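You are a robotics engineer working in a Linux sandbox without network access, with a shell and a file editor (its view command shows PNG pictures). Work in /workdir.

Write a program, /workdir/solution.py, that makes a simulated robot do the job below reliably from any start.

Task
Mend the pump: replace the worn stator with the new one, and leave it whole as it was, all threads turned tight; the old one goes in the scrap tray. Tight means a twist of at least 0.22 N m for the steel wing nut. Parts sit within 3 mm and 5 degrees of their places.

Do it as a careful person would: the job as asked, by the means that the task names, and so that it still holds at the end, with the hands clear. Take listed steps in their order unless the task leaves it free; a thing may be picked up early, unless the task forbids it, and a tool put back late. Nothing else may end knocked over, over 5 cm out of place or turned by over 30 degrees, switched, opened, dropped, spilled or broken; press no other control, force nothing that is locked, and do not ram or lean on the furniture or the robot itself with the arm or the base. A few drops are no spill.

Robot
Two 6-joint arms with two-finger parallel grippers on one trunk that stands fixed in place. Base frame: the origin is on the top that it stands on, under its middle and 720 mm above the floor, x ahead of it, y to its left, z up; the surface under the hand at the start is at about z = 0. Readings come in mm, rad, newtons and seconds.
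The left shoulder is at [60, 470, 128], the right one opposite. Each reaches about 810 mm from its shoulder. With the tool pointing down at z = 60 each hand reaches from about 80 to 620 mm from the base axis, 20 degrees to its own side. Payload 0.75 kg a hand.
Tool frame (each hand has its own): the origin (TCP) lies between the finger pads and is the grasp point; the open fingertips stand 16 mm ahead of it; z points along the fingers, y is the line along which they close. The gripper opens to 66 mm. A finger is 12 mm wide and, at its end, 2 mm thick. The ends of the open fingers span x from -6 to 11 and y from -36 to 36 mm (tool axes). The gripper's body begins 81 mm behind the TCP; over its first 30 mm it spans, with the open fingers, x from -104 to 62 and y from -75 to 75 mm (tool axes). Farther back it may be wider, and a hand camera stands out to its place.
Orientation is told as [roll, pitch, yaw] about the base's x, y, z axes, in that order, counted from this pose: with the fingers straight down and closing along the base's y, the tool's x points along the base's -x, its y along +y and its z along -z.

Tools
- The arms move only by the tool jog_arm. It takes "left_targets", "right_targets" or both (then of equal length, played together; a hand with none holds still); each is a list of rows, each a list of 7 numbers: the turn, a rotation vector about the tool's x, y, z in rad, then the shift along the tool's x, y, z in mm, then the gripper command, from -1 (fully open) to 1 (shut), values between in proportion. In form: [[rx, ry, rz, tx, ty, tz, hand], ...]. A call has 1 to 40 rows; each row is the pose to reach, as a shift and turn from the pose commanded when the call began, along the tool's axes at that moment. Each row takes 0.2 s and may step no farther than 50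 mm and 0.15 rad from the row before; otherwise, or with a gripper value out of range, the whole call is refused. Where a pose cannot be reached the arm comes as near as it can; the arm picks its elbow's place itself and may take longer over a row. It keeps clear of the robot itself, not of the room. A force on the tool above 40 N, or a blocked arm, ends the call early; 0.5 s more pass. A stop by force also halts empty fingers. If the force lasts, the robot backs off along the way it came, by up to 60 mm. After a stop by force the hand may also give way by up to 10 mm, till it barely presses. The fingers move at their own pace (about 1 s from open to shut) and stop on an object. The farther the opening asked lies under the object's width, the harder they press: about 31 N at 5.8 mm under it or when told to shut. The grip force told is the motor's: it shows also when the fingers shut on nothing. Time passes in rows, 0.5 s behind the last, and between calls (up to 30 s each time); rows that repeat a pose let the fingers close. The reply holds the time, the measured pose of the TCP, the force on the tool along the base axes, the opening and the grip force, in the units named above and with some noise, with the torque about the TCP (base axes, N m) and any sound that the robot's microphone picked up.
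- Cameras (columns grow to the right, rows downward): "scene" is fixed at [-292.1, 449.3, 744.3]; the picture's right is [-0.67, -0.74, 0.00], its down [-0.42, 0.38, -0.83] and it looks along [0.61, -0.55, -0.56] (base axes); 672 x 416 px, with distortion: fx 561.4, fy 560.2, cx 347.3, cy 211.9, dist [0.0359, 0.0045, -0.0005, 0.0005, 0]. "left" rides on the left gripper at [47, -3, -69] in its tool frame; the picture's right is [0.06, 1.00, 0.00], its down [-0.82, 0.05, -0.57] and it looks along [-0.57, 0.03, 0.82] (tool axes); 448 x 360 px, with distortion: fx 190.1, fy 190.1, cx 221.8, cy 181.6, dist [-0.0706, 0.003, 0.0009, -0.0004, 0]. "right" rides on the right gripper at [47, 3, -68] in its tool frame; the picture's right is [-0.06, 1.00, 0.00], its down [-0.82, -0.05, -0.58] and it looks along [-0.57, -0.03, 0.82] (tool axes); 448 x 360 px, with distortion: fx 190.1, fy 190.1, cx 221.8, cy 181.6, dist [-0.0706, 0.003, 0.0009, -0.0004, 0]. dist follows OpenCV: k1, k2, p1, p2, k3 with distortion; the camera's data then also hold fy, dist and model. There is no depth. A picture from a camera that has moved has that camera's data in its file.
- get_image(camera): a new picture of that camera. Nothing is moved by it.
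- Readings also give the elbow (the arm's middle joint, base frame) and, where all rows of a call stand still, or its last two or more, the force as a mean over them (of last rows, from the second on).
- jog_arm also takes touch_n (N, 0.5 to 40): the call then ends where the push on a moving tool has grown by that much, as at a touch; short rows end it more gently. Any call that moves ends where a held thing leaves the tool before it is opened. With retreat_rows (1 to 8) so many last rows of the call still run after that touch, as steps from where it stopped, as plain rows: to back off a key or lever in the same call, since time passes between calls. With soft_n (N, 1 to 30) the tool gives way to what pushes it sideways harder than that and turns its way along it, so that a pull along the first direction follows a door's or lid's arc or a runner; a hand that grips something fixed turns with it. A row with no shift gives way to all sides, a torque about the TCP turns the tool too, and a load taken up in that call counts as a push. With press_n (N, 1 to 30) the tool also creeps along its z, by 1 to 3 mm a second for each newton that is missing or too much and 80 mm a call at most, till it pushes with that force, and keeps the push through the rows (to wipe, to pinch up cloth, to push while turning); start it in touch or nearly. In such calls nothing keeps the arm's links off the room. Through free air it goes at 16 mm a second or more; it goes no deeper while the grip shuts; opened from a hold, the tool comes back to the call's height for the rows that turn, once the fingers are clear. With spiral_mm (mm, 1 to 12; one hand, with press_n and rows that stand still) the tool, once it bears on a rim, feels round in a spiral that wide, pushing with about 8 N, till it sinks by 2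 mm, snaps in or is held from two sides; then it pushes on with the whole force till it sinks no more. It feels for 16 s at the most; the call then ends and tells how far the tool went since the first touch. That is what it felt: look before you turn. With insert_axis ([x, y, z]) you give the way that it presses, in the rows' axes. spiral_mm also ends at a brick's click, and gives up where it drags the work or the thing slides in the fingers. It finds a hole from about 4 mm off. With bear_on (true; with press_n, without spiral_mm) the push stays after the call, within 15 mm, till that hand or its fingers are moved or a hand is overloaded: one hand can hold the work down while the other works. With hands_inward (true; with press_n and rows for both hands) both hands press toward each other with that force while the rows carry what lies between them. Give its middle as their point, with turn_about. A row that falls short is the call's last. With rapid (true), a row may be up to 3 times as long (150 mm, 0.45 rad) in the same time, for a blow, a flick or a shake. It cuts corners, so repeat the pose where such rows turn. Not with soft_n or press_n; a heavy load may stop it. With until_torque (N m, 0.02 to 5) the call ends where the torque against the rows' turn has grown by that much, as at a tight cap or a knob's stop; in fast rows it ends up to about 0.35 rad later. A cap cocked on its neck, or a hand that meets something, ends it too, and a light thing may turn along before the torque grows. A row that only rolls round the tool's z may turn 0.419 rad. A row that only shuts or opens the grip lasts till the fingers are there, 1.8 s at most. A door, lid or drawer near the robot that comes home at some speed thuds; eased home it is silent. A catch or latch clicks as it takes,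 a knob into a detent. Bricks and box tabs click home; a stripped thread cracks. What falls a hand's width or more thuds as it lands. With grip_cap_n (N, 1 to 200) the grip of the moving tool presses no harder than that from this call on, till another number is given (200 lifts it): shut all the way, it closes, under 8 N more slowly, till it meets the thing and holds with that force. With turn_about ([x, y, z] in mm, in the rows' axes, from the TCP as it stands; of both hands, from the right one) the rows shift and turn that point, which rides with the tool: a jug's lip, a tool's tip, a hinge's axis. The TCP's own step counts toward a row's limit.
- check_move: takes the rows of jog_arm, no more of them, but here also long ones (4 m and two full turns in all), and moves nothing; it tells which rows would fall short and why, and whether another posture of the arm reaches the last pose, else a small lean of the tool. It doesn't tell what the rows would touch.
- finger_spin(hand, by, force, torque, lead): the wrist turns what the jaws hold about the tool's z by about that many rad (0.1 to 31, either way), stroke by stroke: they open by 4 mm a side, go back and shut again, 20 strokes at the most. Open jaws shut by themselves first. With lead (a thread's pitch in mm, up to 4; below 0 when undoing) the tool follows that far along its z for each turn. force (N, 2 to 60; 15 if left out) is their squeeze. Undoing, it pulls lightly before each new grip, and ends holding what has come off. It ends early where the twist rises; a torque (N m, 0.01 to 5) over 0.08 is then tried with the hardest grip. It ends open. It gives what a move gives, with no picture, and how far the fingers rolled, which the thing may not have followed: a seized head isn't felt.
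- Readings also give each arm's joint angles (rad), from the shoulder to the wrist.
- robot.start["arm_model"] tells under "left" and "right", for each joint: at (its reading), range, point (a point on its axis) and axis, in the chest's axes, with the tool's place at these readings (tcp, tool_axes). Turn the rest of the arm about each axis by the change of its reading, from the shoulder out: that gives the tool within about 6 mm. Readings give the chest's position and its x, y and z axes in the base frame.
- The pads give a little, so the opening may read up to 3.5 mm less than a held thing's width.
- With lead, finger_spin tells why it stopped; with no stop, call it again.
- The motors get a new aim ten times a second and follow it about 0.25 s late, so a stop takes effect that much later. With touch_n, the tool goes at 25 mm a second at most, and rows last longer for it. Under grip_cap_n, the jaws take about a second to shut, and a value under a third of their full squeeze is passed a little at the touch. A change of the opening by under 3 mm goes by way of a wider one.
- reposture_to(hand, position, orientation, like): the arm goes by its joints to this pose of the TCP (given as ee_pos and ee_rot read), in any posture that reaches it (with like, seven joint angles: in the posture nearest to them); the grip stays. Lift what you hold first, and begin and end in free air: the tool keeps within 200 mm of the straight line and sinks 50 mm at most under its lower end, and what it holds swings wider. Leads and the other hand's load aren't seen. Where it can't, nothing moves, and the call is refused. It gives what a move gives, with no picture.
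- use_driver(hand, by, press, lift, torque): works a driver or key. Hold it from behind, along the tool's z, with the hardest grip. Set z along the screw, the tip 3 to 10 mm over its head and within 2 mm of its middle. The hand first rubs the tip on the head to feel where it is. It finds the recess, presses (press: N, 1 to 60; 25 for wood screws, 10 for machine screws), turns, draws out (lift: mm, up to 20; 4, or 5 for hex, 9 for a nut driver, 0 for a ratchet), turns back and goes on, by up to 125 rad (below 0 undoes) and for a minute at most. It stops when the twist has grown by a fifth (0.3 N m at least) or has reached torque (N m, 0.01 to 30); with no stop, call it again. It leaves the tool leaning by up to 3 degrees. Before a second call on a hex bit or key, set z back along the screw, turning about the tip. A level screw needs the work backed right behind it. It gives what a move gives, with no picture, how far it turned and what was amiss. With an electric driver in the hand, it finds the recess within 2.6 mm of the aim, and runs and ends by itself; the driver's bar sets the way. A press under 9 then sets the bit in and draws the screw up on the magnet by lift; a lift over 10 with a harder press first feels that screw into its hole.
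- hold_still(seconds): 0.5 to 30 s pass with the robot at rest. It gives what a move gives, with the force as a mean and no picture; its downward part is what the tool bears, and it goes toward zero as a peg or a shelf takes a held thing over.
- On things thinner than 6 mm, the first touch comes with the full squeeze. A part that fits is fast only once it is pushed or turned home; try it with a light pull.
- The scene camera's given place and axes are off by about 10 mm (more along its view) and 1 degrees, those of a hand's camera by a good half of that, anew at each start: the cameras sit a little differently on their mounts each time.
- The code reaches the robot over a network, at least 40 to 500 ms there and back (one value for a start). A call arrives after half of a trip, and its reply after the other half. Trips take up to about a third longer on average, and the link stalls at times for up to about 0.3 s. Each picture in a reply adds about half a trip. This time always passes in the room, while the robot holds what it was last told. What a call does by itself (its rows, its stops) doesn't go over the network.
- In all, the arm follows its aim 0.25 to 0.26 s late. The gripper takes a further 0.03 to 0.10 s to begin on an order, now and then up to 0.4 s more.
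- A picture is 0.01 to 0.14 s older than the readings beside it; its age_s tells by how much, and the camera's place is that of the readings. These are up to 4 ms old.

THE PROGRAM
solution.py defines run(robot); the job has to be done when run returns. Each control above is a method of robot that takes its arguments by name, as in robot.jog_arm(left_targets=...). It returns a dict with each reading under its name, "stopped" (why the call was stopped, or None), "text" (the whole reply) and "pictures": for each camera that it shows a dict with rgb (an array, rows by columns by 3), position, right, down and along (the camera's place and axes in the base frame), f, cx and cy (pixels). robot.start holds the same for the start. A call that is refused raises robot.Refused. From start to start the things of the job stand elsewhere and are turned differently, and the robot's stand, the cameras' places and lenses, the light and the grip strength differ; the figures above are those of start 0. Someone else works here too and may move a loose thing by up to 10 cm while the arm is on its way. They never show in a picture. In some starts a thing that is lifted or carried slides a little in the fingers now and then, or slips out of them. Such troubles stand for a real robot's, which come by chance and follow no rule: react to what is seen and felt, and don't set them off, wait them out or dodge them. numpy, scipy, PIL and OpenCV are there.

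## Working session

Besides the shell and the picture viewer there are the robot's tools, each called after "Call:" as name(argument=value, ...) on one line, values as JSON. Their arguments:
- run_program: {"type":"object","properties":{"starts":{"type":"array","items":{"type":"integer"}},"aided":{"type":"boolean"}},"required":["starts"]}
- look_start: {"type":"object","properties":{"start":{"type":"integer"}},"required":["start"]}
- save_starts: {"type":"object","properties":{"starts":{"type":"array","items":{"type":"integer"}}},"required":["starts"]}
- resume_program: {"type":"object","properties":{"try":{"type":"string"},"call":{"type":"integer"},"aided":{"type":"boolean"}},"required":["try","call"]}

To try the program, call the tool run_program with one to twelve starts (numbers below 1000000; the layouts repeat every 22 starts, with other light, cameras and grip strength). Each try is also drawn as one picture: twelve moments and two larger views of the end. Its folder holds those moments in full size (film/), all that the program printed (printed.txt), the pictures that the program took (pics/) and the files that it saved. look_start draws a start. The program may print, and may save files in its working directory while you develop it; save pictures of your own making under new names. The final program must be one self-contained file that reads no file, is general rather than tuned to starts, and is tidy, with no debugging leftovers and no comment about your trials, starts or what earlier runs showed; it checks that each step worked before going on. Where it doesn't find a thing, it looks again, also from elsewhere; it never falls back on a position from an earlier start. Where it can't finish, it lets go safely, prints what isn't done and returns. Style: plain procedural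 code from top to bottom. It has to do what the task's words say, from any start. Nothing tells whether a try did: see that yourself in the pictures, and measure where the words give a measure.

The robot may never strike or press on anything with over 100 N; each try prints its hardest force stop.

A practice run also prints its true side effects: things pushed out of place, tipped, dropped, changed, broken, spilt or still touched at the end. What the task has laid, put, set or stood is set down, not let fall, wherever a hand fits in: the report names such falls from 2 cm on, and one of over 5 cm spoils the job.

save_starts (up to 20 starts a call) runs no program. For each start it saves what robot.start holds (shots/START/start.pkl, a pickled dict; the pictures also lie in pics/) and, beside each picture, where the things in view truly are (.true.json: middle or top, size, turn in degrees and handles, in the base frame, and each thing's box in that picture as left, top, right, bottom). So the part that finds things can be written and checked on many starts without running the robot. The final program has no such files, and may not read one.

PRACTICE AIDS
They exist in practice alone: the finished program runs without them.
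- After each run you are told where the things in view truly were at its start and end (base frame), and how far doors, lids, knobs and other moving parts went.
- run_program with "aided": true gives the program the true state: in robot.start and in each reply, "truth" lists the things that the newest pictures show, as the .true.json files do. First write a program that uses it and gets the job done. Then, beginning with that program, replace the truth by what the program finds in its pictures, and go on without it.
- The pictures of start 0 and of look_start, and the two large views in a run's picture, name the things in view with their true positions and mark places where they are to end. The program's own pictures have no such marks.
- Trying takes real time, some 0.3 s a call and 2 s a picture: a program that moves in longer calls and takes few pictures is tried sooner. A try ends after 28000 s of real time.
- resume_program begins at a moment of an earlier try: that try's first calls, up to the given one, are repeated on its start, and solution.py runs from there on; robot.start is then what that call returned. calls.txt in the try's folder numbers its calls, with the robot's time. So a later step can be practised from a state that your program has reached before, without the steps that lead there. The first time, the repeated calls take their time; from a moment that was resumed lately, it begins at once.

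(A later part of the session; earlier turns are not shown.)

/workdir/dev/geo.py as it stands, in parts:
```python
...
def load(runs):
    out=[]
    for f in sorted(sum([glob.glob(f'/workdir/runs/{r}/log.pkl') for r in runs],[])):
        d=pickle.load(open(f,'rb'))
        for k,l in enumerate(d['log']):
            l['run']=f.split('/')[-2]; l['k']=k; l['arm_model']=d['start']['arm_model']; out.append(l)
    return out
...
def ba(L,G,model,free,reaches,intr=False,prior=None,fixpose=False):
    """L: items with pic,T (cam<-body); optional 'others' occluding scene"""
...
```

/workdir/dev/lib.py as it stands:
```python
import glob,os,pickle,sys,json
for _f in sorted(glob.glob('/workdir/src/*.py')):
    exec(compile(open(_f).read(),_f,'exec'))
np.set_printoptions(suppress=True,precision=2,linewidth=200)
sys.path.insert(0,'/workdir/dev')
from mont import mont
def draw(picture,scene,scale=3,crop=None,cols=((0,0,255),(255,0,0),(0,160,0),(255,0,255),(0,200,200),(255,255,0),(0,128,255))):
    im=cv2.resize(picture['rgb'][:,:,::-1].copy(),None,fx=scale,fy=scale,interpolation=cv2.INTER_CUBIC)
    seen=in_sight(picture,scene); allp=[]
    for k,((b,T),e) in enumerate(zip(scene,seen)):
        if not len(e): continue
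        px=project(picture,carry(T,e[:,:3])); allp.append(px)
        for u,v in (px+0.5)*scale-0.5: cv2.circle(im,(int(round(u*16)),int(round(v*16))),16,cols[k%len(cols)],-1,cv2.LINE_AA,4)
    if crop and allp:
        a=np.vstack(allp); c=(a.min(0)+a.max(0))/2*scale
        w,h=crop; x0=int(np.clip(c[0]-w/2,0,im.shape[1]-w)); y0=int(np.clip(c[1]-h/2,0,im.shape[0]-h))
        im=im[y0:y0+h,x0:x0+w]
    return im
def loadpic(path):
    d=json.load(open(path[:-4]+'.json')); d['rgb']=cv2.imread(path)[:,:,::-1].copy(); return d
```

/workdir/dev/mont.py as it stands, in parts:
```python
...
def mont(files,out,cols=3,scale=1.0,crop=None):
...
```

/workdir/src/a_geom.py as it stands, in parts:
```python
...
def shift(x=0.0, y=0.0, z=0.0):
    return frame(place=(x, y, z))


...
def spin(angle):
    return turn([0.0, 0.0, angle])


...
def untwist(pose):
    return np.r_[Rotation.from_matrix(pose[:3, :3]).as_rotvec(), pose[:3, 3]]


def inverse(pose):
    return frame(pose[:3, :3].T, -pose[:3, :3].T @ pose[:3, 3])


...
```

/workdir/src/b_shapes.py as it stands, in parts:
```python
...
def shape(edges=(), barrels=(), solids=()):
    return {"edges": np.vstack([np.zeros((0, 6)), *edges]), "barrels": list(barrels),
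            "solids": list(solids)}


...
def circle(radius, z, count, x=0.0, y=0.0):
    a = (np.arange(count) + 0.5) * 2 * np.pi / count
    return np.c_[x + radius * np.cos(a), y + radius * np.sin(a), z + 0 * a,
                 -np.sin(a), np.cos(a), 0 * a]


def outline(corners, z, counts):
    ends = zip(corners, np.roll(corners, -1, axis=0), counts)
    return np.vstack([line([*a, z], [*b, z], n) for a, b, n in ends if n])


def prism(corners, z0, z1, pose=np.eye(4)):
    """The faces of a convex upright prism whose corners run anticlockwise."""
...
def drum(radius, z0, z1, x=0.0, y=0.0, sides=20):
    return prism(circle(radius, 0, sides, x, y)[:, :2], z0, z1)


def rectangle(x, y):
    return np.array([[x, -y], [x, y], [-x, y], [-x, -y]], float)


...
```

View /tmp/m.png

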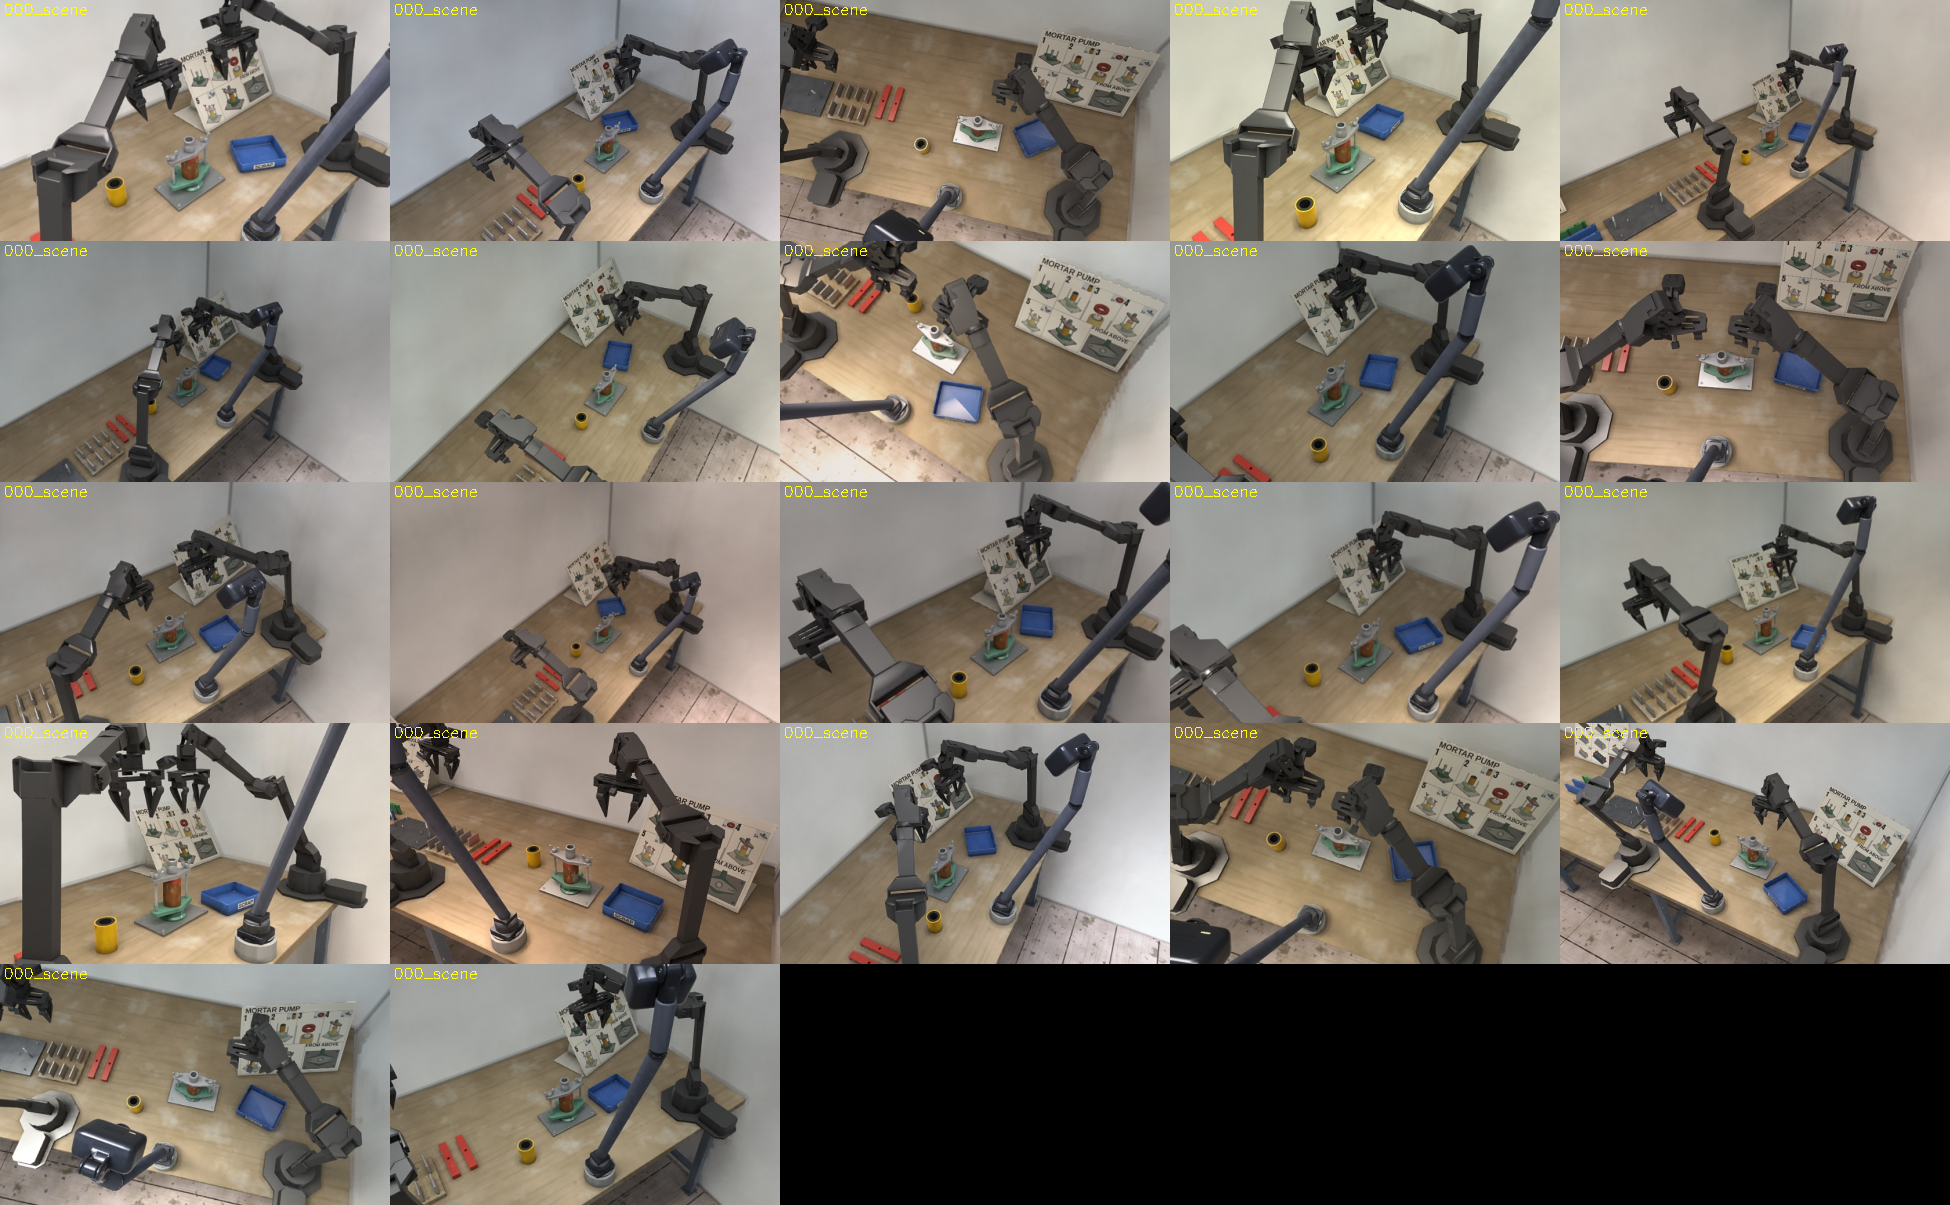

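```bash
cd /workdir; cat > dev/partfit2.py <<'E'
exec(open('/workdir/dev/geo.py').read())
PL=pickle.load(open('runs/017_start0/pl.pkl','rb'))+pickle.load(open('runs/018_start0/pl.pkl','rb'))
print([(k,l['tag']) for k,l in enumerate(PL)])
ims=[cv2.resize(PL[k]['pic']['rgb'][:,:,::-1],None,fx=2,fy=2,interpolation=cv2.INTER_CUBIC) for k in (6,11,34,35)]
mont(ims,'/tmp/m.png',2,1.0)
E
python3 dev/partfit2.py
```

```text
[(0, 'before_flange'), (1, 'before_flange'), (2, 'before_flange'), (3, 'hover_flange'), (4, 'gripped_flange'), (5, 'lifted_flange'), (6, 'lifted_flange'), (7, 'carry_flange'), (8, 'carry_flange'), (9, 'carry_flange'), (10, 'parked_flange'), (11, 'parked_flange'), (12, 'before_ring'), (13, 'before_ring'), (14, 'before_ring'), (15, 'hover_ring'), (16, 'gripped_ring'), (17, 'lifted_ring'), (18, 'lifted_ring'), (19, 'carry_ring'), (20, 'carry_ring'), (21, 'carry_ring'), (22, 'parked_ring'), (23, 'parked_ring'), (24, 'before_old'), (25, 'before_old'), (26, 'before_old'), (27, 'hover_old'), (28, 'gripped_old'), (29, 'lifted_old'), (30, 'carry_old'), (31, 'tray'), (32, 'tray'), (33, 'tray'), (34, 'tray'), (35, 'tray'), (36, 'tray'), (37, 'bare'), (38, 'bare'), (39, 'bare'), (40, 'bare'), (41, 'bare'), (42, 'bare'), (43, 'new'), (44, 'new'), (45, 'new'), (46, 'new')]
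```

View /tmp/m.png

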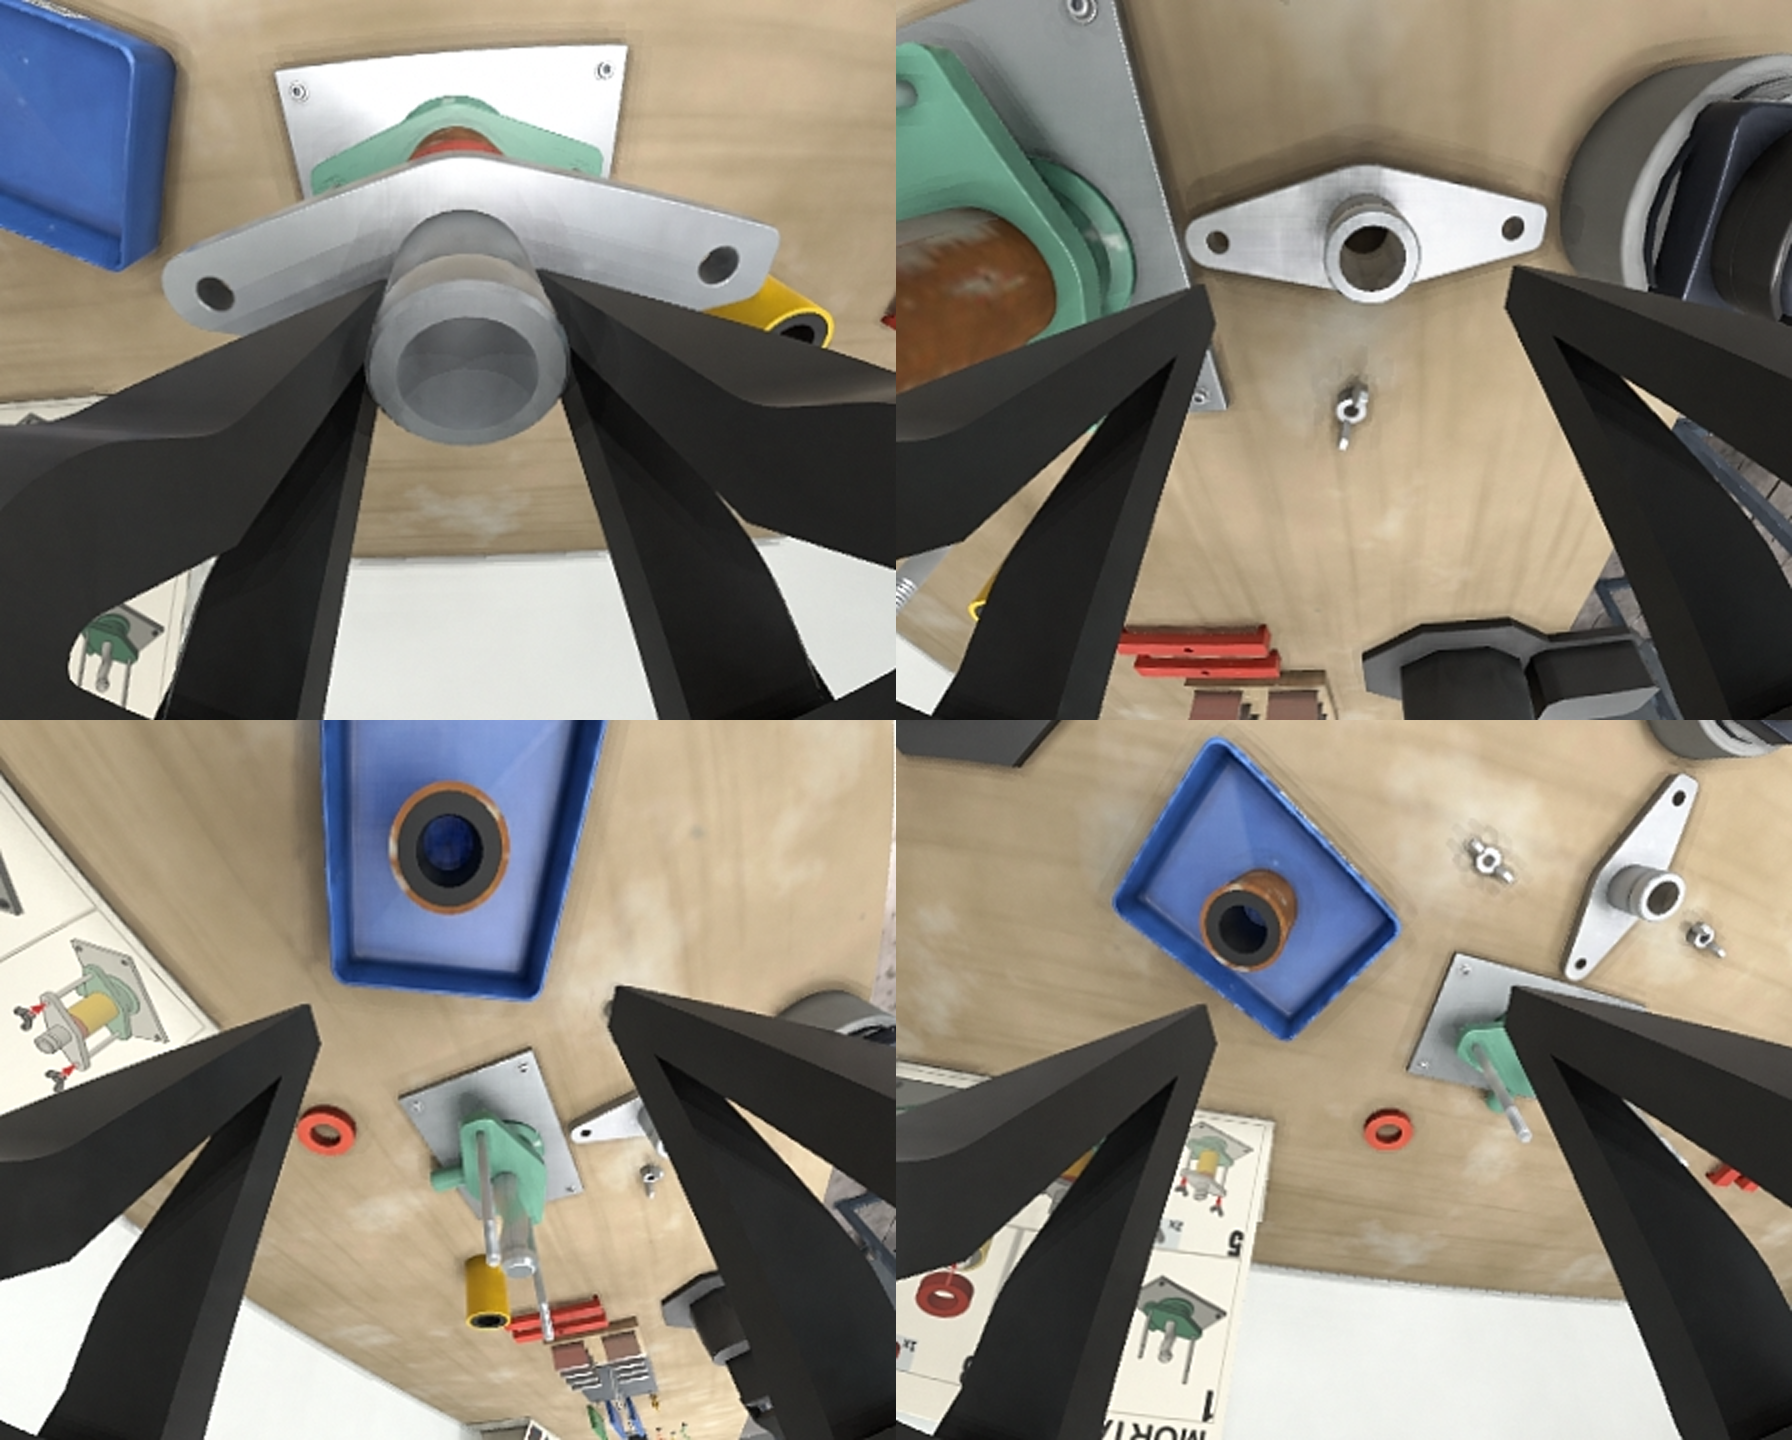

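```bash
cd /workdir; cat > dev/partfit2.py <<'E'
exec(open('/workdir/dev/geo.py').read())
PL=pickle.load(open('runs/017_start0/pl.pkl','rb'))+pickle.load(open('runs/018_start0/pl.pkl','rb'))
H=lambda l:inverse(l['mount'])@l['hold']
C=lambda l:inverse(l['pic']['camera'])
tight=[1e-4]*3+[0.3,0.3,0.01]
def item(k,T,sig,others=()): return dict(pic=PL[k]['pic'],T=T,sig=sig,others=list(others),k=k)
def show(L,m,ks,sc=3.5,sz=(600,600)): return [draw(l['pic'],[(m,l['T'])],sc,sz) for l in L if l['k'] in ks]
pr=lambda G:print({k:round(float(v),2) for k,v in G.items()})
ims=[]
P=PL[0]['pump']
def flo(g):
    half=np.array([[g['t2'],-g['y2']],[g['t'],-g['y']],[g['w'],-g['wr']],[g['w2'],0],[g['w'],g['wr']],[g['t'],g['y']],[g['t2'],g['y2']]]); return np.vstack([half,-half])
def flm(g):
    runs=[2,20,2,2,20,2,3]*2; o=flo(g)
    return shape([outline(o,g['z0'],runs),outline(o,g['z1'],runs),circle(g['s0'],g['z1'],24),circle(g['s1'],g['top'],32),circle(g['b'],g['top'],24),circle(g['s2'],g['bead'],24)]+[circle(g['hole'],g['z1'],16,0,y) for y in (-g['hy'],g['hy'])],
       [(0,0,g['s0'],14,30,8),(0,0,g['s3'],41,48,4)],[prism(o,g['z0'],g['z1']),drum(min(g['s0'],g['s1'],g['s2']),g['z1'],g['top'])])
L=[item(k,C(PL[k])@P@shift(0,0,128.1),[0.003]*3+[.7]*3,[(SHAPES['pump'],C(PL[k])@P)]) for k in (0,1,2,3,4)]+[item(k,H(PL[k]),[.02]*3+[1]*3) for k in range(5,10)]+[item(k,C(PL[k])@shift(136,7,0)@spin(np.radians(88)),[.03]*3+[3,3,3]) for k in (10,11,12,24,35,36,37,42)]
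G=dict(t2=4.4,y2=75.3,t=9.5,y=71.2,w=25.6,wr=4.7,w2=26,z0=0.3,z1=12,s0=15.8,s1=15.0,top=51,b=10.8,s2=16,bead=40,s3=16,hole=4.6,hy=62)
free=[k for k in G if k not in ('hy','z0','z1')]
G=ba(L,G,flm,[],[3,3,2]) if 0 else G
G=ba(L,G,flm,free,[3,2,2,1.5,1,1,1,1,1]); pr(G); ims+=[draw(l['pic'],[(flm(G),l['T'])],3.5,(1200,600)) for l in L if l['k']==6]+show(L,flm(G),(11,2,3))
for l in L: print(l['k'],round(l.get('res',-1),2),(inverse(C(PL[l['k']]))@l['T'])[:3,3], np.degrees(untwist(inverse(C(PL[l['k']]))@l['T'])[:3]))
def trm(g):
    o=rectangle(g['x'],g['y']); i=rectangle(g['xi'],g['yi']); fl=rectangle(g['xf'],g['yf']); n=[20,26]*2
    walls=[prism(rectangle(1,g['y'])+[s*(g['x']-1.5),0],0,g['h']) for s in(-1,1)]+[prism(rectangle(g['x'],1)+[0,s*(g['y']-1.5)],0,g['h']) for s in(-1,1)]
    return shape([outline(o,g['h'],n),outline(rectangle(g['xb'],g['yb']),0.5,n),outline(fl,4,n)],[],walls+[prism(fl,0,4)])
T0=shift(219,-249,0)@spin(np.radians(-120))
L=[item(k,C(PL[k])@T0,[.005]*3+[2,2,.3]) for k in (0,1,12,13,17,18,19,24,25,30,31,33,34,35,36,38,40,42)]
G=dict(x=79.5,y=64.5,xi=76,yi=61,xf=75,yf=60,h=39,xb=79,yb=64)
G=ba(L,G,trm,['x','y','xf','yf','h','xb','yb'],[4,3,2,2,1.5,1,1,1]); pr(G); ims+=show(L,trm(G),(35,))
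cv2.imwrite('/tmp/m.png',np.vstack([np.hstack(ims[:2]),np.hstack(ims[2:])]))
E
python3 dev/partfit2.py
```

```text
3 median res 0.658 max step 0.275
2 median res 0.324 max step 0.256
2 median res 0.242 max step 0.1
1.5 median res 0.219 max step 0.151
1 median res 0.199 max step 0.114
1 median res 0.188 max step 0.101
1 median res 0.183 max step 0.084
1 median res 0.181 max step 0.065
1 median res 0.178 max step 0.046
{'t2': 4.3, 'y2': 75.68, 't': 9.52, 'y': 71.39, 'w': 25.77, 'wr': 4.83, 'w2': 26.22, 'z0': 0.3, 'z1': 12.0, 's0': 15.93, 's1': 15.0, 'top': 51.25, 'b': 10.9, 's2': 16.07, 'bead': 40.65, 's3': 16.02, 'hole': 4.68, 'hy': 62.0}
0 0.2 [277.09   0.19 126.87] [0.37 0.01 0.  ]
1 0.15 [276.97  -0.02 127.84] [-0.13  0.34 -0.13]
2 0.2 [276.89   0.13 127.18] [ 0.1  -0.09  0.07]
3 0.22 [276.95  -0.27 127.96] [0.13 0.05 0.05]
4 0.3 [277.53  -0.04 128.2 ] [ 0.26  0.31 -0.05]
5 0.22 [276.06  -1.46 151.01] [0.49 0.24 0.17]
6 0.26 [276.9   -0.73 159.2 ] [0.36 0.42 0.18]
7 0.23 [189.9    1.42 149.48] [-0.49 -0.6   0.68]
8 0.36 [137.7    1.23 100.81] [ 0.81  0.11 90.21]
9 0.25 [135.88  -2.95  25.62] [ 1.92 -3.35 92.08]
10 0.75 [136.29   5.52  -1.23] [-2.15  1.45 88.65]
11 0.17 [135.96   5.89  -0.01] [ 0.69 -1.92 88.56]
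12 0.12 [136.21   6.55  -0.23] [ 0.01  0.18 87.55]
24 0.12 [136.15   6.53  -0.13] [-0.01  0.24 87.53]
35 0.12 [136.43   9.05   0.36] [ 0.21  0.01 87.8 ]
36 0.15 [135.92   9.21  -0.2 ] [ 0.52  0.07 88.32]
37 0.16 [136.09   9.07  -0.09] [ 0.01  0.12 87.75]
42 0.13 [136.3    9.11   0.28] [ 0.05  0.03 87.82]
4 median res 0.793 max step 1.13
3 median res 0.343 max step 0.36
2 median res 0.289 max step 0.237
2 median res 0.235 max step 0.163
1.5 median res 0.212 max step 0.168
1 median res 0.19 max step 0.091
1 median res 0.181 max step 0.047
1 median res 0.171 max step 0.033
{'x': 78.04, 'y': 63.96, 'xi': 76.0, 'yi': 61.0, 'xf': 73.32, 'yf': 58.5, 'h': 37.77, 'xb': 77.53, 'yb': 65.62}
```

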